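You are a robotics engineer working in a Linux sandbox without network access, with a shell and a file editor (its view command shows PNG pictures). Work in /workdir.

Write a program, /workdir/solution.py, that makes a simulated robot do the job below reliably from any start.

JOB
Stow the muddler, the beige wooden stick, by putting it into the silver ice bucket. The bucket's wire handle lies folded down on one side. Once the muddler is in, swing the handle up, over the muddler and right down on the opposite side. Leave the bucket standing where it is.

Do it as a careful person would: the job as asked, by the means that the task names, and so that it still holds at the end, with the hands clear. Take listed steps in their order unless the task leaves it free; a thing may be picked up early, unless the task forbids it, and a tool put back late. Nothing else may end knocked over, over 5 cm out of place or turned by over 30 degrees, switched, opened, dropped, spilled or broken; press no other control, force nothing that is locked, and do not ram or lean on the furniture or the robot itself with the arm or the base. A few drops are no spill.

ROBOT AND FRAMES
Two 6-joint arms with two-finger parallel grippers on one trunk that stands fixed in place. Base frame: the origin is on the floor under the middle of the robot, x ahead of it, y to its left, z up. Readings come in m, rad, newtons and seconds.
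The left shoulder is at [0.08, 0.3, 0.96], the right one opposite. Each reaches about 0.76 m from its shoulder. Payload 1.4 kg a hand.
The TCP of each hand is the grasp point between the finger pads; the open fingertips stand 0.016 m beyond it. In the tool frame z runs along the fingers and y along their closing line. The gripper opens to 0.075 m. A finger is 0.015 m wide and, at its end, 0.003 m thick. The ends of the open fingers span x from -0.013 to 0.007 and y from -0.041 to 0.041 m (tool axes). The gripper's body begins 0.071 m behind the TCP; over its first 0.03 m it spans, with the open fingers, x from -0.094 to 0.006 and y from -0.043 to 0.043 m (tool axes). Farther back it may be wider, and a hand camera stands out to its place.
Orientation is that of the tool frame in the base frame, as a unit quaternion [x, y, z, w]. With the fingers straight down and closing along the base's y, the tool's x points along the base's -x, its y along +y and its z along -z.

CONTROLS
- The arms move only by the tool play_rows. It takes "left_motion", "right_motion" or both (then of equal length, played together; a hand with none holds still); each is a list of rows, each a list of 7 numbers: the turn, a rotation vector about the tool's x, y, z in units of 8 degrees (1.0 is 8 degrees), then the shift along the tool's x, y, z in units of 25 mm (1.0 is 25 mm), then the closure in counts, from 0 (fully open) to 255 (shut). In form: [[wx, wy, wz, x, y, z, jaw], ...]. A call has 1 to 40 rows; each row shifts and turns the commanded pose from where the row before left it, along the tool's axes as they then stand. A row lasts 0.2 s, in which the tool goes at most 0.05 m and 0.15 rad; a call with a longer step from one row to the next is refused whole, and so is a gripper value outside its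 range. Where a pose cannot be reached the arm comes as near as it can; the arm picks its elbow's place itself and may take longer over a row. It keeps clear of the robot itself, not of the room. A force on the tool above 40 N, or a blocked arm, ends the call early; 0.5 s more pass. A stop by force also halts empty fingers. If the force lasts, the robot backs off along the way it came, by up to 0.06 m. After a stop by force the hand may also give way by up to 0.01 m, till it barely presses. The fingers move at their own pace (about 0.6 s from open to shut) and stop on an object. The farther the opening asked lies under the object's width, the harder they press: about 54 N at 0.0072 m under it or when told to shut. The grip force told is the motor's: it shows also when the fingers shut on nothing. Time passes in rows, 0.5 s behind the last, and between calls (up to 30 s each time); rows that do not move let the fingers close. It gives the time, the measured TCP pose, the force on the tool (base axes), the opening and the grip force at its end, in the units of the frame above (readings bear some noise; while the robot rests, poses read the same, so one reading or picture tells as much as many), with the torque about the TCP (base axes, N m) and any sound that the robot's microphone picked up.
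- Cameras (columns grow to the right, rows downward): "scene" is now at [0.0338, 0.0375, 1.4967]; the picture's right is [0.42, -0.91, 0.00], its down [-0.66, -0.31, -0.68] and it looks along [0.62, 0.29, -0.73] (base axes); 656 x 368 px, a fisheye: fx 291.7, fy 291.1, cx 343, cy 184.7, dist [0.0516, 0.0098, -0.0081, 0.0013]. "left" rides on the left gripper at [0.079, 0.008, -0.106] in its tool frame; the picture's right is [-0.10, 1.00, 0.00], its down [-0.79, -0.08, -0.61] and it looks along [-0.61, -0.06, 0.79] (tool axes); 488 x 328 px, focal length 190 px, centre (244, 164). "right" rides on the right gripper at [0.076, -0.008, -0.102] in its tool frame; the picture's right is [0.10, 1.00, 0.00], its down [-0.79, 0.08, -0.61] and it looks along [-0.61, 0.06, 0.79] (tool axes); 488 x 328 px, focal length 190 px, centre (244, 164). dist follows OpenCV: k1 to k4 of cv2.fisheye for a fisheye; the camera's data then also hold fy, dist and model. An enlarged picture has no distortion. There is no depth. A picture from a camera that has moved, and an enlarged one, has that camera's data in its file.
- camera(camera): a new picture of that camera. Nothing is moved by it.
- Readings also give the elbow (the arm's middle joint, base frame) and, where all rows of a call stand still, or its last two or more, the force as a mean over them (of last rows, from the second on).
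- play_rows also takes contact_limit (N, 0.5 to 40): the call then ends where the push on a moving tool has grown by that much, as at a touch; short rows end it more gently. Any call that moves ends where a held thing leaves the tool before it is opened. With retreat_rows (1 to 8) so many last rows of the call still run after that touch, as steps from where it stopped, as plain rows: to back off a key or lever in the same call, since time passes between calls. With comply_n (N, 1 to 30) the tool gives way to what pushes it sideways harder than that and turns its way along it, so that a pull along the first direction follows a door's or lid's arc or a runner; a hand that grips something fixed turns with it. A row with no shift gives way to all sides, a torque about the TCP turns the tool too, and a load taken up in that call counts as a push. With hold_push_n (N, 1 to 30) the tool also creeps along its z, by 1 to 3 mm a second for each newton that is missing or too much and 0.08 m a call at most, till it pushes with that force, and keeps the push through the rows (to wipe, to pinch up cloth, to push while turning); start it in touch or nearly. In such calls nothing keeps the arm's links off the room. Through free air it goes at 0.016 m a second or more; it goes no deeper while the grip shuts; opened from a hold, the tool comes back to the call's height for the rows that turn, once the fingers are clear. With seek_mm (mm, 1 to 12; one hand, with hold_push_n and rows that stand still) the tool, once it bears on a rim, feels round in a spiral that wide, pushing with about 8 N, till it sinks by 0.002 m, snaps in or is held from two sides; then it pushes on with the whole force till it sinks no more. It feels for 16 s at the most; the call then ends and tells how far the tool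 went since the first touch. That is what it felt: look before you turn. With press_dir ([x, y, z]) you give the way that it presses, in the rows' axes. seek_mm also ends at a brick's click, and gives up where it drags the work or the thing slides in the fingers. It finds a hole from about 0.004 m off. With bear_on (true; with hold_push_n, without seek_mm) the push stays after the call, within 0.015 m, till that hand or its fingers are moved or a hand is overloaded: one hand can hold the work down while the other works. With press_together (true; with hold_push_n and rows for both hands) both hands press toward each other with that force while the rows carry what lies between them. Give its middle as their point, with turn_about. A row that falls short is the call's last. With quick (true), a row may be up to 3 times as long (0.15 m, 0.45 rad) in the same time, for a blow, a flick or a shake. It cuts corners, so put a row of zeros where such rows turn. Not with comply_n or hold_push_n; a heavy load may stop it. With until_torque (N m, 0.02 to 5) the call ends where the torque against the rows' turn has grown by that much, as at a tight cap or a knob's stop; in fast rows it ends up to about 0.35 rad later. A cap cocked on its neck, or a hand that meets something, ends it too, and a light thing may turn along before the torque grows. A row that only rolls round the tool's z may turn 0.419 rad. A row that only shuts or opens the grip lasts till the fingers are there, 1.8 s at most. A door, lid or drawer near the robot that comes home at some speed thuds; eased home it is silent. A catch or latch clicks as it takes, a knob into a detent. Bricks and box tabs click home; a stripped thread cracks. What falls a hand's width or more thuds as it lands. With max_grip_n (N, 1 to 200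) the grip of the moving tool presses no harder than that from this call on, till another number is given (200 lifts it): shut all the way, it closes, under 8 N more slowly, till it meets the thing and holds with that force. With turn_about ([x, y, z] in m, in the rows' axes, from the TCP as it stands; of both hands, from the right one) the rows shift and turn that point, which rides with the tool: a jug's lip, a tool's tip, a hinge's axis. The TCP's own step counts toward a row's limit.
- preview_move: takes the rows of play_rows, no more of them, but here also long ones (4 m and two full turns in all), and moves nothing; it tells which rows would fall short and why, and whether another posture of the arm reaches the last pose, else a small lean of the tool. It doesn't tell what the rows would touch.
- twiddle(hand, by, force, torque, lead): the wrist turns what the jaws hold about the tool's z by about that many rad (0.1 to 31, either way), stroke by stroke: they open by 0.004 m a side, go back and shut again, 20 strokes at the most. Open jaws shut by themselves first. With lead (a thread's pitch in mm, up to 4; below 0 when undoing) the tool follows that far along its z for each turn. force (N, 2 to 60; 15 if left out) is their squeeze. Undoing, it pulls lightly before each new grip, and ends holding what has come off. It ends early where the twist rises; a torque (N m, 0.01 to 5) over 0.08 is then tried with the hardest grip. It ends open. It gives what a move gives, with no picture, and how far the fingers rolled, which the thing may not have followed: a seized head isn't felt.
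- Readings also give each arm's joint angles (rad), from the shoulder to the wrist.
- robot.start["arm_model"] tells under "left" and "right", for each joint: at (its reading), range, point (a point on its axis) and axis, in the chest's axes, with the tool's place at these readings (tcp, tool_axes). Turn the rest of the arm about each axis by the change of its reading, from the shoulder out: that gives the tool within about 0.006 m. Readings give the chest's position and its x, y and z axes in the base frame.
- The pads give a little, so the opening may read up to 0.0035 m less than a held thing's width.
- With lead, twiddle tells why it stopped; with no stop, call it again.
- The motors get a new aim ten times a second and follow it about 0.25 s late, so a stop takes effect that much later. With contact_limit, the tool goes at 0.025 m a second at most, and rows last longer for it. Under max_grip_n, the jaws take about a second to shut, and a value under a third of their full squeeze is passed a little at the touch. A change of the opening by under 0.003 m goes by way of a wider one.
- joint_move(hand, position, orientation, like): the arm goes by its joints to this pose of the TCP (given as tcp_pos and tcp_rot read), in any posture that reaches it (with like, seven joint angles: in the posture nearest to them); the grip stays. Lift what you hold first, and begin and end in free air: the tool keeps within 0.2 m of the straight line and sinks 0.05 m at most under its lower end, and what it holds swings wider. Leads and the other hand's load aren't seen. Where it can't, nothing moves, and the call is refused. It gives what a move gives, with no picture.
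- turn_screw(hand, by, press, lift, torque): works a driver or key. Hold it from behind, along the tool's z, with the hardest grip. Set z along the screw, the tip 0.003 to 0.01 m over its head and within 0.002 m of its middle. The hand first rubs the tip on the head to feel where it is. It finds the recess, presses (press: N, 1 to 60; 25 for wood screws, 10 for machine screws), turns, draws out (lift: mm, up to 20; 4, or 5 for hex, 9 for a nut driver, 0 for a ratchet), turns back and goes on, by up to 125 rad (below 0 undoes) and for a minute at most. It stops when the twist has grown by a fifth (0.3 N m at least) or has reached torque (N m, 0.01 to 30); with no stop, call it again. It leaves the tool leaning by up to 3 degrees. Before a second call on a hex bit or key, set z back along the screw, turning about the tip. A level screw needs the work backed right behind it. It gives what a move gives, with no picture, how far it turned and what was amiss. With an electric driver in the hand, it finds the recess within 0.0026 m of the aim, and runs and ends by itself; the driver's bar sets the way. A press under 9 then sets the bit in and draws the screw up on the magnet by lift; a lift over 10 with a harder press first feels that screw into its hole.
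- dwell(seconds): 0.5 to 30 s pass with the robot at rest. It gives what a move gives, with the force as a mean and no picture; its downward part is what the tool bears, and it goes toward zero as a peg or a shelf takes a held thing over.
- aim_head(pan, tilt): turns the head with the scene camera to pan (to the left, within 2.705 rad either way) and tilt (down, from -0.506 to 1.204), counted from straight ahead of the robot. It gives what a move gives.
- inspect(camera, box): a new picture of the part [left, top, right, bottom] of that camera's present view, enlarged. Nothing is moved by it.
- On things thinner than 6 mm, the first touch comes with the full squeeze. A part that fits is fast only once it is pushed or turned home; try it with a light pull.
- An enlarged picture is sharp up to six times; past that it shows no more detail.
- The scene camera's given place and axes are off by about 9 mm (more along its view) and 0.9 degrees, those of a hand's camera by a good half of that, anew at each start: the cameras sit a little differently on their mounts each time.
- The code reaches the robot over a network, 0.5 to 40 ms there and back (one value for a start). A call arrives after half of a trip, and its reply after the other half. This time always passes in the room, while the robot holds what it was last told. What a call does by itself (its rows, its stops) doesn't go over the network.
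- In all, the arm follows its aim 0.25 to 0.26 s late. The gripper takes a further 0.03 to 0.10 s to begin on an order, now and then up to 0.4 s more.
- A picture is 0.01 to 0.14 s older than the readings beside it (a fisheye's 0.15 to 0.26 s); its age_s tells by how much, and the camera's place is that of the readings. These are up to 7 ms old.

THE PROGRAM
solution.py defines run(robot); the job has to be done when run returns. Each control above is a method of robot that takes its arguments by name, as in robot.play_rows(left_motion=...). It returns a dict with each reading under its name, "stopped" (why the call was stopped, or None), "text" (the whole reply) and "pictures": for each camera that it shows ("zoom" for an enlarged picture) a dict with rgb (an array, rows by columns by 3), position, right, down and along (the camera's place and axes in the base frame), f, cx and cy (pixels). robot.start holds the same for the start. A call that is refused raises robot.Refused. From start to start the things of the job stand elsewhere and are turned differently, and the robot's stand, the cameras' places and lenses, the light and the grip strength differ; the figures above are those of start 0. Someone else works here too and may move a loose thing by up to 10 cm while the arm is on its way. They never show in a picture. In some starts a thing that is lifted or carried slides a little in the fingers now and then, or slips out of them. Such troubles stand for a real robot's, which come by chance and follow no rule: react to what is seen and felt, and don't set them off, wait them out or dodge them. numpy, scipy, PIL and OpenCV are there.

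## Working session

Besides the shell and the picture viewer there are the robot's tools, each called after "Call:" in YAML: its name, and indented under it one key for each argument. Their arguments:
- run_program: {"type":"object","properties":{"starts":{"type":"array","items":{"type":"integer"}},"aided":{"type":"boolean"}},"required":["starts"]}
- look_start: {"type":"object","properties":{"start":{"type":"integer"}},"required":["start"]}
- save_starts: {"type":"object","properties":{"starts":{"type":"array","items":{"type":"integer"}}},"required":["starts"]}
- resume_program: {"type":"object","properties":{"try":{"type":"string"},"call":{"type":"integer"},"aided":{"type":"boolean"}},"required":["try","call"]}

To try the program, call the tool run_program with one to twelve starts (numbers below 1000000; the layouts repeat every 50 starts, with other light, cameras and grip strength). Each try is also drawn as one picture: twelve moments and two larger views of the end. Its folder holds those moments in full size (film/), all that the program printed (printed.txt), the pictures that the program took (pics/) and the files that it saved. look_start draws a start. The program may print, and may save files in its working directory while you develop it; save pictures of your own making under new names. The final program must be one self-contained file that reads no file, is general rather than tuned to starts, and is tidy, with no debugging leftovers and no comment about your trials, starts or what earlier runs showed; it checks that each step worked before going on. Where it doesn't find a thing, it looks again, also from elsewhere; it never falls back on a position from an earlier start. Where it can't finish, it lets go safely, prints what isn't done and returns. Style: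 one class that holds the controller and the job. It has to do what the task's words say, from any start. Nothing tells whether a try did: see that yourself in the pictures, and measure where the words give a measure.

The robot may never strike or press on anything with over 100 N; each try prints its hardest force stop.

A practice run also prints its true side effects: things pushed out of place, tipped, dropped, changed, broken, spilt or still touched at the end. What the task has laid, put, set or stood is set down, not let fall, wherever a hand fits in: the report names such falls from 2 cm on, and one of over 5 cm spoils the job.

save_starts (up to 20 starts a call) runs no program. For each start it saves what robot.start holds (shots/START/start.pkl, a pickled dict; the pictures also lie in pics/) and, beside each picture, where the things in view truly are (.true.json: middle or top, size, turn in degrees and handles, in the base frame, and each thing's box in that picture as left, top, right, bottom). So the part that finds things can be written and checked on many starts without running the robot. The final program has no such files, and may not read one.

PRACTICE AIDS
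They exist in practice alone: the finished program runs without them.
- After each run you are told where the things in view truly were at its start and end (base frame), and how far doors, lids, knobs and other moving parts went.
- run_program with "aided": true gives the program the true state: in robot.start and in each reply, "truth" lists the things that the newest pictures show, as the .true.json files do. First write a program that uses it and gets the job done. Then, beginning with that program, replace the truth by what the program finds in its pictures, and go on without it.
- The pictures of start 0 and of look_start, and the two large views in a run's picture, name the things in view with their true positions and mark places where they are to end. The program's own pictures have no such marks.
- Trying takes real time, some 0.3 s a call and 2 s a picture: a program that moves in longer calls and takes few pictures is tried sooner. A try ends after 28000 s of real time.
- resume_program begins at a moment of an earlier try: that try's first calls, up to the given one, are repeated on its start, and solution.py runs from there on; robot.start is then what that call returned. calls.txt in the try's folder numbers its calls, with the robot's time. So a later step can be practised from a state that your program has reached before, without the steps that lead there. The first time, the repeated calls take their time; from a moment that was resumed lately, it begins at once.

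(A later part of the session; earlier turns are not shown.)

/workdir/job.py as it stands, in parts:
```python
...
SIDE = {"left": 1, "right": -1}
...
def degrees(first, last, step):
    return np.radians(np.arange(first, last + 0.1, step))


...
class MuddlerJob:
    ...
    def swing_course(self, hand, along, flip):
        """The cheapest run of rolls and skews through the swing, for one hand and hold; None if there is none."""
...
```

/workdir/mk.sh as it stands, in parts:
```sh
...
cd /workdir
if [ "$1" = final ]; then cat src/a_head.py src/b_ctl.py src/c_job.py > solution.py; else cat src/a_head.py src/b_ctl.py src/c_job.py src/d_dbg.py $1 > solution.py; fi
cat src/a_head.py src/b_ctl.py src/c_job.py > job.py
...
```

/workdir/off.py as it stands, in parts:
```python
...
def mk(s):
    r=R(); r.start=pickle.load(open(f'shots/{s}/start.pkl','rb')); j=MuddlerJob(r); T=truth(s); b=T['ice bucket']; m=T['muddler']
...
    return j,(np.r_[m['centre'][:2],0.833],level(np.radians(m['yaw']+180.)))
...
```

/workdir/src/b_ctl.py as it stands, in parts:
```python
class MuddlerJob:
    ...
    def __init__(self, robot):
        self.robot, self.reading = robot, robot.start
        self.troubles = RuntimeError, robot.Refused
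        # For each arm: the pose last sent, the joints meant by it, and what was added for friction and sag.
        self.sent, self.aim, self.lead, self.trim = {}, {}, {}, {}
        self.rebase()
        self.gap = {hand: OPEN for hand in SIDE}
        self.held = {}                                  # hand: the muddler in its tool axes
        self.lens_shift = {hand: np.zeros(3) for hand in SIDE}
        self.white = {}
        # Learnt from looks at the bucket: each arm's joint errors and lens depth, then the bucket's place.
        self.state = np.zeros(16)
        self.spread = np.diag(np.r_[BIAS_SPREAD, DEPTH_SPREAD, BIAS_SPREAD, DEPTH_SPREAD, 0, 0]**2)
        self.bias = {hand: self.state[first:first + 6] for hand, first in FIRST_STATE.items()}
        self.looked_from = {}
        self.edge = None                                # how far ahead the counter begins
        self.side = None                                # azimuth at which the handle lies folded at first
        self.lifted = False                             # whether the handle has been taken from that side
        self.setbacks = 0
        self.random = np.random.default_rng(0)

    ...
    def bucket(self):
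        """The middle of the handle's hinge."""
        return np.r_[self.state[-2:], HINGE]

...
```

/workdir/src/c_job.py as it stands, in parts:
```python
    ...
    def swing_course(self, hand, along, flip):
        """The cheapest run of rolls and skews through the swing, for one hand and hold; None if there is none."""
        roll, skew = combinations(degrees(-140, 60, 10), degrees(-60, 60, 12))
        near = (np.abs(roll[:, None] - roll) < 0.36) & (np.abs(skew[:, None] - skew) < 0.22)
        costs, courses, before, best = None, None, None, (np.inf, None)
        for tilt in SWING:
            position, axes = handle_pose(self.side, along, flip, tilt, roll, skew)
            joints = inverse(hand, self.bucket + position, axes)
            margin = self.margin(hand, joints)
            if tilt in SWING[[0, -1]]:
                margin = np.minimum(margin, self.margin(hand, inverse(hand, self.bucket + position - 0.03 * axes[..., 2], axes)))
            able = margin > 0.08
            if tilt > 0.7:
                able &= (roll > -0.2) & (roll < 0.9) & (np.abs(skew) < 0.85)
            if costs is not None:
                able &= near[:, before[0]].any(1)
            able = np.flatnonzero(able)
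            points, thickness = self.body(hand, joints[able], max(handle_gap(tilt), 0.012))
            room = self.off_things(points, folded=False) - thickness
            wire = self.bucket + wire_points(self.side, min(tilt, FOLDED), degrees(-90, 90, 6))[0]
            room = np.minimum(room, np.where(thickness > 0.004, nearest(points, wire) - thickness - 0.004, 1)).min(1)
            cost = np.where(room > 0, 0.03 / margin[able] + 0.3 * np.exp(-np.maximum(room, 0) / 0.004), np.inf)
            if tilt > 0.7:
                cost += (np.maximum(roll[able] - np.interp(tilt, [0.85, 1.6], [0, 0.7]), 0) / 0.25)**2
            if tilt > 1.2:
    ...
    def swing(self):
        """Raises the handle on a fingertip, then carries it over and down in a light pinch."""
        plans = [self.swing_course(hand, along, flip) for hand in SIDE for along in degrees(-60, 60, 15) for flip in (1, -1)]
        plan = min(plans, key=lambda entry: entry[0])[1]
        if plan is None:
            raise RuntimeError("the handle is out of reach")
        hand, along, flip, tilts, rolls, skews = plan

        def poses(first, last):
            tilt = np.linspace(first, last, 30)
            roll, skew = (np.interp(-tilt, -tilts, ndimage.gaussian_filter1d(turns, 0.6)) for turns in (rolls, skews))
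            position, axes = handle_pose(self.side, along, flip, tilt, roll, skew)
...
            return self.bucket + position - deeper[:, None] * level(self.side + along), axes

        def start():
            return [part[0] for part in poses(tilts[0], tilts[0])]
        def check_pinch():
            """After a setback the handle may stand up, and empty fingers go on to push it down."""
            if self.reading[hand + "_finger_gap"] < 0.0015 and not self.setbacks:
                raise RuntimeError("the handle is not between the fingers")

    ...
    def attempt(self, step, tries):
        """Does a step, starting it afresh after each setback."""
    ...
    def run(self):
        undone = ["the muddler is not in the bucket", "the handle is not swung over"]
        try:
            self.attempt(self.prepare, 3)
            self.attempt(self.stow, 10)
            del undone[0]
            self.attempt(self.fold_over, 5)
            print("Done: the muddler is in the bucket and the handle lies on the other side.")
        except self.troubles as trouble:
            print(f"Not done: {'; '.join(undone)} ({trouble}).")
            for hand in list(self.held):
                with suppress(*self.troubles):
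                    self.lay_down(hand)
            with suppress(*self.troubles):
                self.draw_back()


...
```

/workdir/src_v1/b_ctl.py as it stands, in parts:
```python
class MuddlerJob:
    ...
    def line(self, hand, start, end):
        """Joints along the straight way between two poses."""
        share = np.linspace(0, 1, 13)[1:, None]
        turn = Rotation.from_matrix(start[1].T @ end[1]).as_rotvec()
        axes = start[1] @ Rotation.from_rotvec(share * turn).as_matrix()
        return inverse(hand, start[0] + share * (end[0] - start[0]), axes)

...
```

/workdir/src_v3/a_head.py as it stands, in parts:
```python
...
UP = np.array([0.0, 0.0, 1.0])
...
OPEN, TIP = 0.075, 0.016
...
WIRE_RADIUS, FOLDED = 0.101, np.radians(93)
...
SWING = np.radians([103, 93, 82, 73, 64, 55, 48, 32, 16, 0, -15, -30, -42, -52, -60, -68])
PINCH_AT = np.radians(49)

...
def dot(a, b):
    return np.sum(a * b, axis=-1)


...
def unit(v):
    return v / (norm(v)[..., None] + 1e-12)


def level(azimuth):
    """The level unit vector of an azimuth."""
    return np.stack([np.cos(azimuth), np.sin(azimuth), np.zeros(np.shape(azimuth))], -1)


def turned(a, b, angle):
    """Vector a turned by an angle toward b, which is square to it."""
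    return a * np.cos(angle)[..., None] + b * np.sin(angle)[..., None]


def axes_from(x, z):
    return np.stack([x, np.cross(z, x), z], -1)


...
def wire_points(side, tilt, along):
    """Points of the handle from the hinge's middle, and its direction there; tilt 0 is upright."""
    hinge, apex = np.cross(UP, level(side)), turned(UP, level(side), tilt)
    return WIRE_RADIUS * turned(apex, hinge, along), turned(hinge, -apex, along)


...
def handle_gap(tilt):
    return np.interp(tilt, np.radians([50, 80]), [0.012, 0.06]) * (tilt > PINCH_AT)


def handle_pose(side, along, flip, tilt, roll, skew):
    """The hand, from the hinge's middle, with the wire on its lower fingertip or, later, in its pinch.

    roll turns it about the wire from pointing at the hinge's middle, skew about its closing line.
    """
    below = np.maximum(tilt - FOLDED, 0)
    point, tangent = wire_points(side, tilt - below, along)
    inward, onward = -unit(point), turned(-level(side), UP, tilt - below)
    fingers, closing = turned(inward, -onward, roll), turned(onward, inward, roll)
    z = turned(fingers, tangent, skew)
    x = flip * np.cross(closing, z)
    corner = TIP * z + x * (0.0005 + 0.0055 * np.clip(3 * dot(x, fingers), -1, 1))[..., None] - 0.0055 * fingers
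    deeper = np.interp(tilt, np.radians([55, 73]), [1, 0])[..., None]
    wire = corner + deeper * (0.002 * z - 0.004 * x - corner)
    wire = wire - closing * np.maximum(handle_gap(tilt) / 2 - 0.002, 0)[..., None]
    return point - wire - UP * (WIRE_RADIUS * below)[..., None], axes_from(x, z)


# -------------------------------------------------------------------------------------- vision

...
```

View /workdir/o.png

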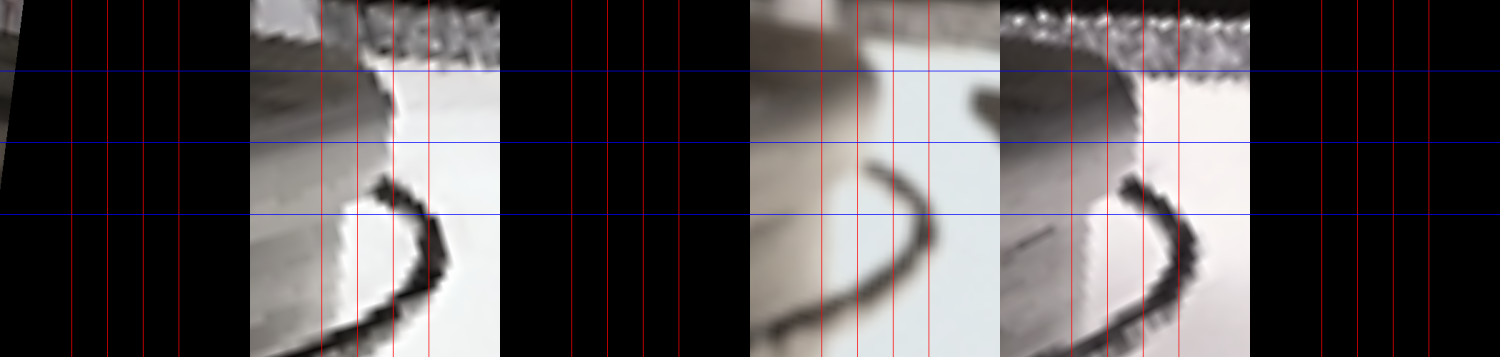

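```bash
cd /workdir && python3 - <<'EOF'
def sub(f, a, b):
    s = open(f).read(); assert s.count(a) == 1, (f, a, s.count(a)); open(f, 'w').write(s.replace(a, b))
A, B, C = 'src/a_head.py', 'src/b_ctl.py', 'src/c_job.py'
s = open(A).read()
i, j = s.index('def handle_pose('), s.index('# -------------------------------------------------------------------------------------- vision')
s = s[:i] + '''def handle_pose(side, along, flip, tilt, roll, skew, overlap=OVERLAP):
    """The hand, from the hinge's middle, with the wire on its lower fingertip or, later, in its pinch.

    roll turns it about the wire from pointing at the hinge's middle, skew about its closing line.
    The fingertip reaches only by the overlap past the wire until it has cleared the rim.
    """
    below = np.maximum(tilt - FOLDED, 0)
    point, tangent = wire_points(side, tilt - below, along)
    inward, onward = -unit(point), turned(-level(side), UP, tilt - below)
    fingers, closing = turned(inward, -onward, roll), turned(onward, inward, roll)
    z = turned(fingers, tangent, skew)
    x = flip * np.cross(closing, z)
    slope = np.clip(roll, -0.2, 0.9)[..., None]
    corner = TIP * z + x * (0.0005 + 0.0055 * np.clip(3 * dot(x, fingers), -1, 1))[..., None]
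    shallow = corner - fingers * (overlap + 0.002 * np.sin(slope)) / np.cos(slope)
    height = WIRE_RADIUS * np.cos(along) * np.cos(np.maximum(tilt, PINCH_AT))
    wire = shallow + np.interp(height, [0.029, 0.055], [0, 1])[..., None] * (0.002 * z - 0.004 * x - shallow)
    wire = wire - closing * np.maximum(handle_gap(tilt) / 2 - 0.002, 0)[..., None]
    return point - wire - UP * (WIRE_RADIUS * below)[..., None], axes_from(x, z)


''' + s[j:]
open(A, 'w').write(s)
sub(A, 'PINCH_AT = np.radians(49)', 'PINCH_AT, OVERLAP = np.radians(49), 0.0037')
sub(C, '''            position, axes = handle_pose(self.side, along, flip, tilt, roll, skew)
            deeper = np.interp(tilt, np.radians([55, 73]), [0, 0.0005 + 0.003 * (self.setbacks % 2)])
            return self.bucket + position - deeper[:, None] * level(self.side + along), axes
''', '''            position, axes = handle_pose(self.side, along, flip, tilt, roll, skew, overlap)
            return self.bucket + position, axes
''')
sub(C, '''        hand, along, flip, tilts, rolls, skews = plan
''', '''        hand, along, flip, tilts, rolls, skews = plan
        overlap, folded = OVERLAP + 0.0022 * (self.misses % 4), not self.lifted
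''')
sub(C, '''            """After a setback the handle may stand up, and empty fingers go on to push it down."""
            if self.reading[hand + "_finger_gap"] < 0.0015 and not self.setbacks:
''', '''            """If the handle was left standing up, empty fingers go on and push it down."""
            if folded and self.reading[hand + "_finger_gap"] < 0.0015:
                self.misses += 1
''')
sub(B, '''        self.setbacks = 0
''', '''        self.setbacks = 0                               # in the present step
        self.misses = 0                                 # of the wire, each answered by reaching deeper
''')
sub(C, 'self.attempt(self.fold_over, 5)', 'self.attempt(self.fold_over, 7)')
EOF
./mk.sh; cat off.py; cat plan3.py | head -30
```

```text
from job import *
import pickle,json,time,sys
np.set_printoptions(precision=3,suppress=True,linewidth=200)
def truth(s):
    T={}
    for c in ['left','right','scene']:
        for t in json.load(open(f'shots/{s}/pics/000_{c}.true.json'))['things']: T[t['name']]=t
    return T
class R: Refused=KeyError
EDGE_ERR=[0]
def mk(s):
    r=R(); r.start=pickle.load(open(f'shots/{s}/start.pkl','rb')); j=MuddlerJob(r); T=truth(s); b=T['ice bucket']; m=T['muddler']
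    j.state[-2:]=b['centre'][:2]; j.side=np.radians(b['yaw']-90); j.edge=T.get('jigger',{'centre':[0.78]})['centre'][0]-0.29+EDGE_ERR[0]
    return j,(np.r_[m['centre'][:2],0.833],level(np.radians(m['yaw']+180.)))
if __name__=='__main__':
  for s in map(int,sys.argv[1:]):
    j,stick=mk(s); t=time.time()
    c,p=j.plan_pick('right',stick); pos,ax,_=pick_pose(stick,*p); j.held['right']=((stick[0]-pos)@ax*[1,0,1],stick[1]@ax)
    t1=time.time(); sl=j.best_slant('left'); a=np.array([np.sin(sl),0,np.cos(sl)]); ce,pe=j.plan_entry('left',(a*0.08,a)); t2=time.time()
    try: g,e,sp=j.plan_handover('right',sl); h=(forward('right',g)[0],e==p[0])
    except RuntimeError as x: h=x
    t3=time.time()
    plans=[j.swing_course(hand,al,fl) for hand in SIDE for al in degrees(-45,45,15) for fl in (1,-1)]; c2,pl=min(plans,key=lambda e:e[0])
    print(s,j.bucket[:2],'pick %.1f'%c,p[0],'%.2f'%p[1],np.degrees(p[2:]),'slant %.0f %.1f'%(np.degrees(sl),ce),np.degrees(pe)%360,h,'swing %.1f'%c2,pl and (pl[0],round(np.degrees(pl[1])),pl[2],round(np.degrees(pl[3][-1]))),np.diff([t,t1,t2,t3,time.time()]).round(1))
from plan import truth,hand_points,arm_points
from kin import *
from plan2 import stick_frames,mg_
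def bucket_dist(P,B):
    r=np.hypot(P[...,0]-B[0],P[...,1]-B[1]); z=P[...,2]-0.82
    t=np.clip(z/0.187,0,1); return np.hypot(r-0.078-0.011*t,z-0.187*t)-0.0045
def room(hand,q,B,gap):
    p,R,_=fk(hand,q); hp=hand_points(gap); P=p[:,None]+np.einsum('nij,kj->nki',R,hp); pad=np.clip((0.016-hp[:,2])*0.12,0,0.012)
    return np.minimum((bucket_dist(P,B)-pad).min(1),bucket_dist(arm_points(hand,q),B).min(1)-0.05),(P[:,hp[:,2]<-0.05,2]-0.82).min(1)
def picks(hand,B,M,d0):
    end,g,sig,flip,rho=[v.ravel() for v in np.meshgrid([1,-1],[0.1,0.12,0.14,0.16,0.18],np.arange(35,106,5.),[1,-1],np.arange(-60,61,5.))]
    d=end[:,None]*d0; R=stick_frames(d,-UP,rho,sig,flip); p=M+d*(0.1025-g)[:,None]+UP*0.003
    q,mg=mg_(hand,p,R); mg=np.minimum(mg,mg_(hand,p+UP*0.04-0.02*R[...,2],R)[1]); i=np.flatnonzero(mg>0.1)
    if not len(i): return []
    cl,low=room(hand,q[i],B,0.05); i=i[(cl>0.008)&(low>0.018)]
    c=(rho[i]/20)**2+((g[i]-0.115)/0.05)**2+0.1/mg[i]+((sig[i]-75)/60)**2; i=i[np.argsort(c)]
    return [(end[j],g[j],sig[j],flip[j],rho[j],round(mg[j],2)) for j in i]
if __name__=='__main__':
  for s in range(40):
    T=truth(s); b=T['ice bucket']; B=np.array(b['centre']); m=T['muddler']; M=np.array(m['centre']); a=np.radians(m['yaw']); d=np.array([np.cos(a),np.sin(a),0])
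    print(s,B[:2],M[:2],m['yaw']%180,*[(h[0],*map(float,o[0]),'min',float(min(abs(x[4]) for x in o))) for h in ('right','left') for o in [picks(h,B,M,d)] if o])
```

```bash
cd /workdir && nproc && cat > t.py <<'EOF'
from off import *
from multiprocessing import Pool
def f(s):
    j,stick=mk(s)
    plans=[j.swing_course(hand,al,fl) for hand in SIDE for al in degrees(-60,60,15) for fl in (1,-1)]; c,pl=min(plans,key=lambda e:e[0])
    return '%2d %s side %4.0f cost %4.1f %s %3.0f %2d end %3.0f roll %s skew %s'%(s,j.bucket[:2],(np.degrees(j.side)+180)%360-180,c,pl[0][0],np.degrees(pl[1]),pl[2],np.degrees(pl[3][-1]),np.degrees(pl[4][:7]).round().astype(int),np.degrees(pl[5][:7:2]).round().astype(int))
with Pool(4) as P:
    for l in P.map(f,range(40)): print(l)
EOF
python3 -W ignore t.py
```

```text
2
 0 [0.579 0.13 ] side -140 cost  2.3 l -15  1 end -68 roll [ 30  30  20  10   0 -10   0] skew [ 0  0  0 12]
 1 [0.605 0.106] side -177 cost  1.8 l   0  1 end -68 roll [40 40 30 20 10  0  0] skew [ 0  0  0 12]
 2 [0.495 0.022] side   78 cost  2.6 l  15 -1 end -68 roll [40 40 30 20 10  0  0] skew [-12 -12 -12 -12]
 3 [0.585 0.082] side -121 cost  2.5 r   0  1 end -68 roll [ 30  30  20  10   0 -10 -10] skew [ 0  0  0 12]
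 4 [0.57  0.088] side -180 cost  1.8 l   0  1 end -68 roll [40 40 30 20 10  0  0] skew [ 0  0  0 12]
 5 [0.572 0.001] side -177 cost  1.9 r   0 -1 end -68 roll [ 30  30  20  10   0 -10 -10] skew [  0   0   0 -12]
 6 [0.578 0.186] side -131 cost  2.4 l -15  1 end -68 roll [ 30  30  20  10   0 -10   0] skew [ 0  0  0 12]
 7 [ 0.579 -0.057] side  114 cost  2.2 l   0 -1 end -68 roll [ 30  30  20  10   0 -10 -10] skew [  0   0   0 -12]
 8 [0.606 0.161] side -170 cost  1.8 l   0  1 end -68 roll [ 30  30  20  10   0 -10 -10] skew [ 0  0  0 12]
 9 [0.584 0.076] side -135 cost  2.6 r   0  1 end -68 roll [ 30  30  20  10   0 -10 -10] skew [ 0  0  0 12]
10 [0.581 0.099] side -134 cost  2.7 l -15  1 end -68 roll [ 30  30  20  10   0 -10   0] skew [12 12 12 24]
11 [0.588 0.141] side  174 cost  2.0 l   0  1 end -68 roll [ 40  40  30  20  10   0 -10] skew [0 0 0 0]
12 [0.613 0.081] side  170 cost  2.0 l   0  1 end -68 roll [ 40  40  30  20  10   0 -10] skew [0 0 0 0]
13 [0.615 0.057] side  160 cost  2.1 l   0  1 end -68 roll [ 40  40  30  20  10   0 -10] skew [0 0 0 0]
14 [0.615 0.03 ] side  105 cost  2.3 l  15 -1 end -68 roll [ 30  30  20  10   0 -10 -10] skew [  0   0   0 -12]
15 [0.607 0.146] side   85 cost  3.7 l  15 -1 end -68 roll [ 30  30  20  10   0 -10   0] skew [-24 -24 -24 -36]
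16 [0.591 0.211] side -162 cost  1.8 l   0  1 end -68 roll [ 30  30  20  10   0 -10 -10] skew [ 0  0  0 12]
17 [0.617 0.126] side -169 cost  1.8 l   0  1 end -68 roll [ 30  30  20  10   0 -10 -10] skew [ 0  0  0 12]
18 [0.606 0.082] side  176 cost  1.9 l   0  1 end -68 roll [ 40  40  30  20  10   0 -10] skew [0 0 0 0]
19 [0.579 0.211] side  152 cost  1.9 l   0 -1 end -68 roll [ 30  30  20  10   0 -10 -10] skew [  0   0   0 -12]
20 [0.602 0.144] side -175 cost  1.8 l   0  1 end -68 roll [ 30  30  20  10   0 -10 -10] skew [ 0  0  0 12]
21 [0.563 0.196] side -104 cost  3.6 l -15  1 end -68 roll [30 30 20 20 10  0  0] skew [24 24 24 24]
22 [ 0.606 -0.015] side -176 cost  2.0 r   0 -1 end -68 roll [ 30  30  20  10   0 -10 -10] skew [  0   0   0 -12]
23 [0.616 0.048] side  161 cost  2.1 l   0  1 end -68 roll [ 40  40  30  20  10   0 -10] skew [0 0 0 0]
24 [0.568 0.146] side  103 cost  2.3 l  15 -1 end -68 roll [ 30  30  20  10   0 -10   0] skew [  0   0   0 -12]
25 [0.639 0.148] side -104 cost  4.9 l -30  1 end -68 roll [20 20 10  0 10  0  0] skew [12 12 24 24]
26 [0.635 0.019] side  123 cost  2.3 l   0 -1 end -68 roll [ 30  30  20  10   0 -10 -10] skew [  0   0   0 -12]
27 [0.622 0.015] side -150 cost  2.8 r   0  1 end -68 roll [ 40  40  30  20  10   0 -10] skew [0 0 0 0]
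28 [0.607 0.062] side -178 cost  1.9 l   0  1 end -68 roll [ 30  30  20  10   0 -10 -10] skew [ 0  0  0 12]
29 [0.593 0.101] side  -79 cost  3.7 r -15  1 end -68 roll [ 20  20  10   0 -10 -10 -10] skew [12 12 12 36]
30 [0.622 0.208] side  126 cost  2.0 l  15 -1 end -68 roll [ 30  30  20  10   0 -10 -10] skew [  0   0   0 -12]
31 [0.652 0.087] side  -28 cost 11.6 r -60  1 end -68 roll [0 0 0 0 0 0 0] skew [24 24 24 24]
32 [0.599 0.17 ] side  154 cost  1.9 l   0 -1 end -68 roll [ 40  40  30  20  10   0 -10] skew [0 0 0 0]
33 [0.574 0.167] side  149 cost  1.9 l   0 -1 end -68 roll [ 40  40  30  20  10   0 -10] skew [0 0 0 0]
34 [0.64  0.205] side -168 cost  1.9 l   0  1 end -68 roll [ 40  40  30  20  10   0 -10] skew [0 0 0 0]
35 [0.626 0.175] side -162 cost  1.8 l   0  1 end -68 roll [ 30  30  20  10   0 -10 -10] skew [ 0  0  0 12]
36 [0.598 0.142] side -178 cost  1.9 l   0  1 end -68 roll [ 40  40  30  20  10   0 -10] skew [0 0 0 0]
37 [0.574 0.076] side  174 cost  1.9 l   0  1 end -68 roll [ 40  40  30  20  10   0 -10] skew [0 0 0 0]
38 [0.596 0.124] side -179 cost  1.9 l   0  1 end -68 roll [ 40  40  30  20  10   0 -10] skew [0 0 0 0]
39 [0.555 0.083] side -180 cost  1.8 l   0  1 end -68 roll [40 40 30 20 10  0  0] skew [ 0  0  0 12]
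```

```bash
cd /workdir && python3 - <<'EOF'
def sub(f, a, b):
    s = open(f).read(); assert s.count(a) == 1, (f, a, s.count(a)); open(f, 'w').write(s.replace(a, b))
A, B, C = 'src/a_head.py', 'src/b_ctl.py', 'src/c_job.py'
sub(C, '''            if tilt > 0.7:
                cost += (np.maximum(roll[able] - np.interp(tilt, [0.85, 1.6], [0, 0.7]), 0) / 0.25)**2
            if tilt > 1.2:
                cost += 0.5 * ((skew[able] / 0.5)**2 + ((roll[able] - 0.35) / 0.7)**2)
''', '''            too_steep = roll[able] - np.interp(tilt, [0.85, 1.6], [0, 0.7])
            if tilt > 0.7:
                cost += (np.maximum(too_steep, 0) / 0.25)**2
            if tilt > 1.2:
                cost += 2 * skew[able]**2 + 3 * too_steep**2
''')
EOF
./mk.sh; cat > t.py <<'EOF'
from off import *
from multiprocessing import Pool
def f(a):
    s,side=a
    j,stick=mk(s)
    if side is not None: j.side=np.radians(side)
    plans=[j.swing_course(hand,al,fl) for hand in SIDE for al in degrees(-60,60,15) for fl in (1,-1)]
    plans=sorted([p for p in plans if p[1] is not None],key=lambda e:e[0])[:1 if side is None and s!=31 else 2]
    return '\n'.join('%2d %s side %4.0f cost %4.1f %s %3.0f %2d end %3.0f roll %s skew %s'%(s,j.bucket[:2],(np.degrees(j.side)+180)%360-180,c,pl[0][0],np.degrees(pl[1]),pl[2],np.degrees(pl[3][-1]),np.degrees(pl[4][:9]).round().astype(int),np.degrees(pl[5][:9:2]).round().astype(int)) for c,pl in plans)
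with Pool(2) as P:
    for l in P.map(f,[(s,None) for s in (0,2,3,5,10,15,21,25,29,31)]+[(s,a) for s in (13,34) for a in (-60,-40,-20,0,20,40,60)]): print(l)
EOF
python3 -W ignore t.py
```

```text
 0 [0.579 0.13 ] side -140 cost  2.1 l -15  1 end -68 roll [ 40  40  30  20  10   0 -10 -20 -40] skew [ 0  0  0  0 12]
 2 [0.495 0.022] side   78 cost  2.3 l  15 -1 end -68 roll [ 40  40  30  20  10   0   0 -20 -40] skew [-12 -12 -12 -12 -12]
 3 [0.585 0.082] side -121 cost  2.5 r -15  1 end -68 roll [ 40  40  30  20  10   0 -10 -30 -50] skew [ 0  0  0  0 12]
 5 [0.572 0.001] side -177 cost  1.7 r   0 -1 end -68 roll [ 40  40  30  20  10   0 -10 -30 -50] skew [0 0 0 0 0]
10 [0.581 0.099] side -134 cost  2.5 l -15  1 end -68 roll [ 40  40  30  20  10   0 -10 -30 -50] skew [12 12 12 12 12]
15 [0.607 0.146] side   85 cost  3.6 l  15 -1 end -68 roll [ 40  40  30  20  10   0 -10 -30 -30] skew [-24 -24 -24 -24 -36]
21 [0.563 0.196] side -104 cost  3.4 l -15  1 end -68 roll [ 40  40  30  20  10   0   0 -10 -30] skew [24 24 24 24 24]
25 [0.639 0.148] side -104 cost  4.9 l -30  1 end -68 roll [ 40  40  30  20  10   0   0   0 -10] skew [24 24 24 24 36]
29 [0.593 0.101] side  -79 cost  3.9 r -30  1 end -68 roll [ 40  40  30  20  10   0 -10 -30 -40] skew [12 12 12 12 24]
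31 [0.652 0.087] side  -28 cost 13.6 r -60  1 end -68 roll [20 20 20 20 10  0  0  0  0] skew [36 36 36 36 36]
31 [0.652 0.087] side  -28 cost 13.8 r -45  1 end -68 roll [20 10 10 10 10  0  0  0  0] skew [48 48 48 48 48]
13 [0.615 0.057] side  -60 cost  5.8 r -30  1 end -68 roll [ 30  30  20  10   0 -10   0   0 -10] skew [24 24 24 36 48]
13 [0.615 0.057] side  -60 cost  6.3 r -45  1 end -68 roll [ 30  30  20  20  10   0   0 -10 -20] skew [12 12 12 12 12]
13 [0.615 0.057] side  -40 cost  8.4 r -45  1 end -68 roll [20 20 20 20 10  0  0  0  0] skew [24 24 24 24 24]
13 [0.615 0.057] side  -40 cost  9.3 r -30  1 end -68 roll [ 40  40  30  20  10   0   0   0 -10] skew [48 48 48 48 48]
13 [0.615 0.057] side  -20 cost 13.6 r -45  1 end -68 roll [20 20 20 20 10  0  0  0  0] skew [48 48 48 48 48]
13 [0.615 0.057] side  -20 cost 13.8 r -60  1 end -68 roll [30 30 10 10 10  0  0  0  0] skew [36 24 24 24 24]

13 [0.615 0.057] side   20 cost 14.4 l  45 -1 end -68 roll [20 20 20 20 10 10 10 10 10] skew [-48 -48 -48 -48 -48]
13 [0.615 0.057] side   20 cost 14.9 l  60 -1 end -68 roll [30 30 30 10 10 10 10 10  0] skew [-36 -36 -24 -24 -24]
13 [0.615 0.057] side   40 cost  9.0 l  45 -1 end -68 roll [30 30 10 10 10  0  0  0  0] skew [-36 -24 -24 -24 -24]
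13 [0.615 0.057] side   40 cost  9.3 l  30 -1 end -68 roll [40 40 30 20 10  0  0  0  0] skew [-48 -48 -48 -48 -48]
13 [0.615 0.057] side   60 cost  5.7 l  30 -1 end -68 roll [30 30 20 20 10  0  0  0  0] skew [-24 -24 -24 -24 -24]
13 [0.615 0.057] side   60 cost  6.1 l  45 -1 end -68 roll [ 30  30  30  20  10   0   0   0 -10] skew [-12 -12 -12 -12 -12]
34 [0.64  0.205] side  -60 cost  8.2 r -45  1 end -68 roll [ 20  20  20  10   0 -10 -10 -20 -30] skew [24 24 24 24 36]
34 [0.64  0.205] side  -60 cost 10.5 r -60  1 end -68 roll [ 30  30  20  20  10   0   0 -10 -20] skew [12 12 12 12 12]
34 [0.64  0.205] side  -40 cost 12.0 r -60  1 end -68 roll [20 20 20 20 10  0  0  0  0] skew [24 24 24 24 24]
34 [0.64  0.205] side  -40 cost 12.0 r -45  1 end -68 roll [10 10 10 10  0  0  0  0  0] skew [36 36 36 48 48]
34 [0.64  0.205] side  -20 cost 17.4 r -60  1 end -68 roll [20 10 20 20 10  0  0  0  0] skew [48 48 48 48 48]

34 [0.64  0.205] side   20 cost 19.6 l  60 -1 end -68 roll [30 20 20 20 20 10 10 20 30] skew [-48 -48 -48 -36 -36]
34 [0.64  0.205] side   40 cost 12.4 l  45 -1 end -68 roll [30 30 10 10 10 10  0  0  0] skew [-48 -36 -36 -36 -36]
34 [0.64  0.205] side   40 cost 12.9 l  60 -1 end -68 roll [20 20 20 20 10 10 10 10 10] skew [-24 -24 -24 -24 -24]
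34 [0.64  0.205] side   60 cost  7.1 l  30 -1 end -68 roll [30 30 30 20 10  0  0  0  0] skew [-36 -36 -36 -36 -36]
34 [0.64  0.205] side   60 cost  7.2 l  45 -1 end -68 roll [30 30 30 20 10  0  0  0  0] skew [-24 -24 -24 -24 -24]
```

Call:
run_program:
  starts: [13,29,31,20,22,23,24,26]
  aided: true

```text
start 13: the program ran to its end; ended at 406 s after 152 calls; force stops 0; side effects: none; picture: runs/032_start13/film.png
truly, at the start (base frame, m): muddler middle [0.693, -0.204, 0.834], turned 116.0 degrees; ice bucket middle [0.615, 0.057, 0.915], turned -110.0 degrees; ice bucket handle middle [0.555, 0.079, 0.987], turned to 93.0 degrees (shut 93.0, open -93.0); jigger middle [0.83, -0.285, 0.864], turned -90.0 degrees; top tool unit drawer middle [0.78, -0.172, 0.692], slid to 0.0 (shut 0.0, open 0.475)
truly, at the end (base frame, m): muddler middle [0.612, 0.055, 0.904], turned -20.0 degrees; ice bucket middle [0.618, 0.056, 0.915], turned -111.0 degrees; ice bucket handle middle [0.678, 0.034, 0.987], turned to -93.0 degrees (shut 93.0, open -93.0); shot glass middle [0.835, 0.48, 0.85], turned -90.0 degrees; ice cube middle [0.576, 0.049, 0.836], turned -164.0 degrees; shot glass middle [0.835, 0.56, 0.85], turned -90.0 degrees; ice cube middle [0.618, 0.055, 0.836], turned -104.0 degrees; tumbler middle [0.845, -0.4, 0.866], turned -90.0 degrees; cocktail cherry middle [0.829, 0.248, 0.833], turned 60.0 degrees; ice cube middle [0.66, 0.065, 0.836], turned 15.0 degrees; garnish dish middle [0.845, 0.28, 0.835], turned -88.0 degrees; jigger middle [0.83, -0.285, 0.864], turned -90.0 degrees; tumbler middle [0.857, -0.52, 0.866], turned -90.0 degrees
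truly, parts that move: ice bucket handle turns from 93 (shut) to -93 (open) degrees: 93 at the start, -93 to 93 on the way, -93 at the end; top tool unit drawer slides from 0 (shut) to 475 (open) mm: 0 at the start, 0 to 0 on the way, 0 at the end; second tool unit drawer slides from 0 (shut) to 475 (open) mm: 0 at the start, 0 to 0 on the way, 0 at the end; third tool unit drawer slides from 0 (shut) to 475 (open) mm: 0 at the start, 0 to 0 on the way, 0 at the end
Done: the muddler is in the bucket and the handle lies on the other side.

start 29: the program ran to its end; ended at 256 s after 105 calls; force stops 0; side effects: none; picture: runs/032_start29/film.png
truly, at the start (base frame, m): muddler middle [0.663, -0.137, 0.834], turned 83.0 degrees; ice bucket middle [0.593, 0.101, 0.915], turned 11.0 degrees; ice bucket handle middle [0.604, 0.038, 0.987], turned to 93.0 degrees (shut 93.0, open -93.0); jigger middle [0.78, -0.285, 0.864], turned -90.0 degrees; garnish dish middle [0.795, 0.28, 0.835], turned -88.0 degrees; top tool unit drawer middle [0.73, -0.172, 0.692], slid to 0.0 (shut 0.0, open 0.475); tumbler middle [0.795, -0.4, 0.866], turned -90.0 degrees
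truly, at the end (base frame, m): muddler middle [0.593, 0.108, 0.903], turned 159.0 degrees; ice bucket middle [0.593, 0.105, 0.915], turned 10.0 degrees; ice bucket handle middle [0.581, 0.168, 0.987], turned to -93.0 degrees (shut 93.0, open -93.0); tumbler middle [0.795, -0.4, 0.866], turned -90.0 degrees; shot glass middle [0.785, 0.48, 0.85], turned -90.0 degrees; jigger middle [0.78, -0.285, 0.864], turned -90.0 degrees; cocktail cherry middle [0.779, 0.316, 0.833], turned -40.0 degrees; shot glass middle [0.785, 0.56, 0.85], turned -90.0 degrees; tumbler middle [0.807, -0.52, 0.866], turned -90.0 degrees; cocktail cherry middle [0.811, 0.35, 0.833], turned -90.0 degrees; garnish dish middle [0.795, 0.28, 0.835], turned -88.0 degrees; cocktail cherry middle [0.811, 0.282, 0.833], turned 10.0 degrees; tumbler middle [0.795, -0.64, 0.866], turned -90.0 degrees
truly, parts that move: ice bucket handle turns from 93 (shut) to -93 (open) degrees: 93 at the start, -93 to 93 on the way, -93 at the end; top tool unit drawer slides from 0 (shut) to 475 (open) mm: 0 at the start, 0 to 0 on the way, 0 at the end; second tool unit drawer slides from 0 (shut) to 475 (open) mm: 0 at the start, 0 to 0 on the way, 0 at the end
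Done: the muddler is in the bucket and the handle lies on the other side.

start 31: the program ran to its end; ended at 279 s after 111 calls; force stops 0; side effects: none; picture: runs/032_start31/film.png
truly, at the start (base frame, m): muddler middle [0.732, -0.173, 0.834], turned -108.0 degrees; ice bucket middle [0.652, 0.087, 0.915], turned 62.0 degrees; top tool unit drawer middle [0.78, -0.222, 0.692], slid to 0.0 (shut 0.0, open 0.475); jigger middle [0.83, -0.335, 0.864], turned -90.0 degrees
truly, at the end (base frame, m): ice bucket middle [0.649, 0.087, 0.915], turned 63.0 degrees; ice bucket handle middle [0.592, 0.116, 0.987], turned to -93.0 degrees (shut 93.0, open -93.0); shot glass middle [0.835, 0.43, 0.85], turned -90.0 degrees; shot glass middle [0.835, 0.51, 0.85], turned -90.0 degrees; jigger middle [0.83, -0.335, 0.864], turned -90.0 degrees; tumbler middle [0.845, -0.45, 0.866], turned -90.0 degrees; cocktail cherry middle [0.829, 0.266, 0.833], turned -40.0 degrees
truly, parts that move: top tool unit drawer slides from 0 (shut) to 475 (open) mm: 0 at the start, 0 to 0 on the way, 0 at the end; ice bucket handle turns from 93 (shut) to -93 (open) degrees: 93 at the start, -93 to 93 on the way, -93 at the end; second tool unit drawer slides from 0 (shut) to 475 (open) mm: 0 at the start, 0 to 0 on the way, 0 at the end; third tool unit drawer slides from 0 (shut) to 475 (open) mm: 0 at the start, 0 to 0 on the way, 0 at the end
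Done: the muddler is in the bucket and the handle lies on the other side.

start 20: the program ran to its end; ended at 262 s after 106 calls; force stops 0; side effects: none; picture: runs/032_start20/film.png
truly, at the start (base frame, m): muddler middle [0.695, -0.165, 0.834], turned -65.0 degrees; ice bucket middle [0.602, 0.144, 0.915], turned -85.0 degrees; ice bucket handle middle [0.538, 0.139, 0.987], turned to 93.0 degrees (shut 93.0, open -93.0); jigger middle [0.83, -0.235, 0.864], turned -90.0 degrees
truly, at the end (base frame, m): muddler middle [0.605, 0.144, 0.902], turned -170.0 degrees; ice bucket middle [0.607, 0.143, 0.915], turned -84.0 degrees; ice bucket handle middle [0.671, 0.151, 0.987], turned to -93.0 degrees (shut 93.0, open -93.0); ice cube middle [0.636, 0.174, 0.836], turned 41.0 degrees; ice cube middle [0.607, 0.143, 0.836], turned -77.0 degrees; ice cube middle [0.646, 0.125, 0.836], turned -17.0 degrees; ice cube middle [0.611, 0.101, 0.836], turned -77.0 degrees; cocktail cherry middle [0.829, 0.366, 0.833], turned -40.0 degrees; shot glass middle [0.835, 0.53, 0.85], turned -90.0 degrees; garnish dish middle [0.845, 0.33, 0.835], turned -88.0 degrees; cocktail cherry middle [0.861, 0.4, 0.833], turned -90.0 degrees; cocktail cherry middle [0.861, 0.332, 0.833], turned 10.0 degrees
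truly, parts that move: ice bucket handle turns from 93 (shut) to -93 (open) degrees: 93 at the start, -93 to 93 on the way, -93 at the end; top tool unit drawer slides from 0 (shut) to 475 (open) mm: 0 at the start, 0 to 0 on the way, 0 at the end; second tool unit drawer slides from 0 (shut) to 475 (open) mm: 0 at the start, 0 to 0 on the way, 0 at the end; third tool unit drawer slides from 0 (shut) to 475 (open) mm: 0 at the start, 0 to 0 on the way, 0 at the end
Done: the muddler is in the bucket and the handle lies on the other side.

start 22: the program ran to its end; ended at 569 s after 236 calls; force stops 0; side effects: none; picture: runs/032_start22/film.png
truly, at the start (base frame, m): muddler middle [0.609, -0.303, 0.834], turned -150.0 degrees; ice bucket middle [0.606, -0.015, 0.915], turned -86.0 degrees; ice bucket handle middle [0.542, -0.019, 0.987], turned to 93.0 degrees (shut 93.0, open -93.0); jigger middle [0.78, -0.285, 0.864], turned -90.0 degrees; garnish dish middle [0.795, 0.28, 0.835], turned -88.0 degrees; top tool unit drawer middle [0.73, -0.172, 0.692], slid to 0.0 (shut 0.0, open 0.475); bar spoon middle [0.755, -0.093, 0.824], turned -88.0 degrees; tumbler middle [0.795, -0.4, 0.866], turned -90.0 degrees
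truly, at the end (base frame, m): muddler middle [0.605, -0.013, 0.905], turned -52.0 degrees; ice bucket middle [0.609, -0.015, 0.915], turned -86.0 degrees; ice bucket handle middle [0.673, -0.009, 0.987], turned to -93.0 degrees (shut 93.0, open -93.0); shot glass middle [0.785, 0.48, 0.85], turned -90.0 degrees; tumbler middle [0.795, -0.4, 0.866], turned -90.0 degrees; jigger middle [0.78, -0.285, 0.864], turned -90.0 degrees; shot glass middle [0.785, 0.56, 0.85], turned -90.0 degrees; tumbler middle [0.807, -0.52, 0.866], turned -90.0 degrees; cocktail cherry middle [0.811, 0.35, 0.833], turned -90.0 degrees; garnish dish middle [0.795, 0.28, 0.835], turned -88.0 degrees; cocktail cherry middle [0.811, 0.282, 0.833], turned 10.0 degrees; tumbler middle [0.795, -0.64, 0.866], turned -90.0 degrees
truly, parts that move: ice bucket handle turns from 93 (shut) to -93 (open) degrees: 93 at the start, -93 to 93 on the way, -93 at the end; top tool unit drawer slides from 0 (shut) to 475 (open) mm: 0 at the start, 0 to 0 on the way, 0 at the end; second tool unit drawer slides from 0 (shut) to 475 (open) mm: 0 at the start, 0 to 0 on the way, 0 at the end
Done: the muddler is in the bucket and the handle lies on the other side.

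start 23: the program ran to its end; ended at 264 s after 110 calls; force stops 0; side effects: none; picture: runs/032_start23/film.png
truly, at the start (base frame, m): muddler middle [0.608, -0.225, 0.834], turned 65.0 degrees; ice bucket middle [0.616, 0.048, 0.915], turned -109.0 degrees; ice bucket handle middle [0.556, 0.069, 0.987], turned to 93.0 degrees (shut 93.0, open -93.0); jigger middle [0.83, -0.235, 0.864], turned -90.0 degrees
truly, at the end (base frame, m): muddler middle [0.613, 0.045, 0.902], turned 165.0 degrees; ice bucket middle [0.617, 0.048, 0.915], turned -108.0 degrees; ice bucket handle middle [0.678, 0.029, 0.987], turned to -93.0 degrees (shut 93.0, open -93.0); shot glass middle [0.835, 0.53, 0.85], turned -90.0 degrees; cocktail cherry middle [0.829, 0.298, 0.833], turned 60.0 degrees; ice cube middle [0.575, 0.039, 0.836], turned -161.0 degrees; tumbler middle [0.845, -0.35, 0.866], turned -90.0 degrees; garnish dish middle [0.845, 0.33, 0.835], turned -88.0 degrees; tumbler middle [0.857, -0.47, 0.866], turned -90.0 degrees; ice cube middle [0.617, 0.048, 0.836], turned -101.0 degrees; ice cube middle [0.656, 0.066, 0.836], turned 10.0 degrees
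truly, parts that move: ice bucket handle turns from 93 (shut) to -93 (open) degrees: 93 at the start, -93 to 93 on the way, -93 at the end; top tool unit drawer slides from 0 (shut) to 475 (open) mm: 0 at the start, 0 to 0 on the way, 0 at the end; second tool unit drawer slides from 0 (shut) to 475 (open) mm: 0 at the start, 0 to 0 on the way, 0 at the end
Done: the muddler is in the bucket and the handle lies on the other side.

start 24: the program ran to its end; ended at 375 s after 176 calls; force stops 0; side effects: none; picture: runs/032_start24/film.png
truly, at the start (base frame, m): muddler middle [0.622, -0.088, 0.834], turned -113.0 degrees; ice bucket middle [0.568, 0.146, 0.915], turned -167.0 degrees; ice bucket handle middle [0.555, 0.208, 0.987], turned to 93.0 degrees (shut 93.0, open -93.0); jigger middle [0.78, -0.285, 0.864], turned -90.0 degrees; garnish dish middle [0.795, 0.28, 0.835], turned -88.0 degrees; top tool unit drawer middle [0.73, -0.172, 0.692], slid to 0.0 (shut 0.0, open 0.475); tumbler middle [0.795, -0.4, 0.866], turned -90.0 degrees; cocktail cherry middle [0.811, 0.282, 0.833], turned 10.0 degrees
truly, at the end (base frame, m): muddler middle [0.562, 0.137, 0.904], turned -15.0 degrees; ice bucket middle [0.569, 0.141, 0.915], turned -166.0 degrees; ice bucket handle middle [0.585, 0.079, 0.987], turned to -93.0 degrees (shut 93.0, open -93.0); ice cube middle [0.625, 0.158, 0.836], turned 8.0 degrees; tumbler middle [0.795, -0.4, 0.866], turned -90.0 degrees; jigger middle [0.78, -0.285, 0.864], turned -90.0 degrees; shot glass middle [0.785, 0.48, 0.85], turned -90.0 degrees; ice cube middle [0.556, 0.099, 0.836], turned -98.0 degrees; tumbler middle [0.807, -0.52, 0.866], turned -90.0 degrees; cocktail cherry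 middle [0.779, 0.316, 0.833], turned -40.0 degrees; shot glass middle [0.785, 0.56, 0.85], turned -90.0 degrees; ice cube middle [0.58, 0.084, 0.836], turned -100.0 degrees; cocktail cherry middle [0.811, 0.35, 0.833], turned -90.0 degrees; garnish dish middle [0.795, 0.28, 0.835], turned -88.0 degrees; tumbler middle [0.795, -0.64, 0.866], turned -90.0 degrees; cocktail cherry middle [0.811, 0.282, 0.833], turned 10.0 degrees
truly, parts that move: ice bucket handle turns from 93 (shut) to -93 (open) degrees: 93 at the start, -93 to 93 on the way, -93 at the end; top tool unit drawer slides from 0 (shut) to 475 (open) mm: 0 at the start, 0 to 0 on the way, 0 at the end; second tool unit drawer slides from 0 (shut) to 475 (open) mm: 0 at the start, 0 to 0 on the way, 0 at the end; third tool unit drawer slides from 0 (shut) to 475 (open) mm: 0 at the start, 0 to 0 on the way, 0 at the end
Done: the muddler is in the bucket and the handle lies on the other side.

start 26: the program ran to its end; ended at 1210 s after 327 calls; force stops 0; side effects: muddler was let fall 4 cm into its place; picture: runs/032_start26/film.png
truly, at the start (base frame, m): muddler middle [0.679, -0.241, 0.834], turned -176.0 degrees; ice bucket middle [0.635, 0.019, 0.915], turned -147.0 degrees; ice bucket handle middle [0.601, 0.073, 0.987], turned to 93.0 degrees (shut 93.0, open -93.0); top tool unit drawer middle [0.78, -0.222, 0.692], slid to 0.0 (shut 0.0, open 0.475); jigger middle [0.83, -0.335, 0.864], turned -90.0 degrees
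truly, at the end (base frame, m): muddler middle [0.629, 0.33, 0.833], turned 59.0 degrees; ice bucket middle [0.636, 0.018, 0.915], turned -147.0 degrees; ice bucket handle middle [0.602, 0.073, 0.987], turned to 93.0 degrees (shut 93.0, open -93.0); shot glass middle [0.835, 0.43, 0.85], turned -90.0 degrees; shot glass middle [0.835, 0.51, 0.85], turned -90.0 degrees; jigger middle [0.83, -0.335, 0.864], turned -90.0 degrees; tumbler middle [0.845, -0.45, 0.866], turned -90.0 degrees
truly, parts that move: ice bucket handle turns from 93 (shut) to -93 (open) degrees: 93 at the start, 93 to 93 on the way, 93 at the end; top tool unit drawer slides from 0 (shut) to 475 (open) mm: 0 at the start, 0 to 0 on the way, 0 at the end; second tool unit drawer slides from 0 (shut) to 475 (open) mm: 0 at the start, 0 to 0 on the way, 0 at the end; third tool unit drawer slides from 0 (shut) to 475 (open) mm: 0 at the start, 0 to 0 on the way, 0 at the end; right glass cupboard door turns from 0 (shut) to 108 (open) degrees: 0 at the start, 0 to 0 on the way, 0 at the end
Not done: the muddler is not in the bucket; the handle is not swung over (the bucket or the muddler will not keep its place).
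```

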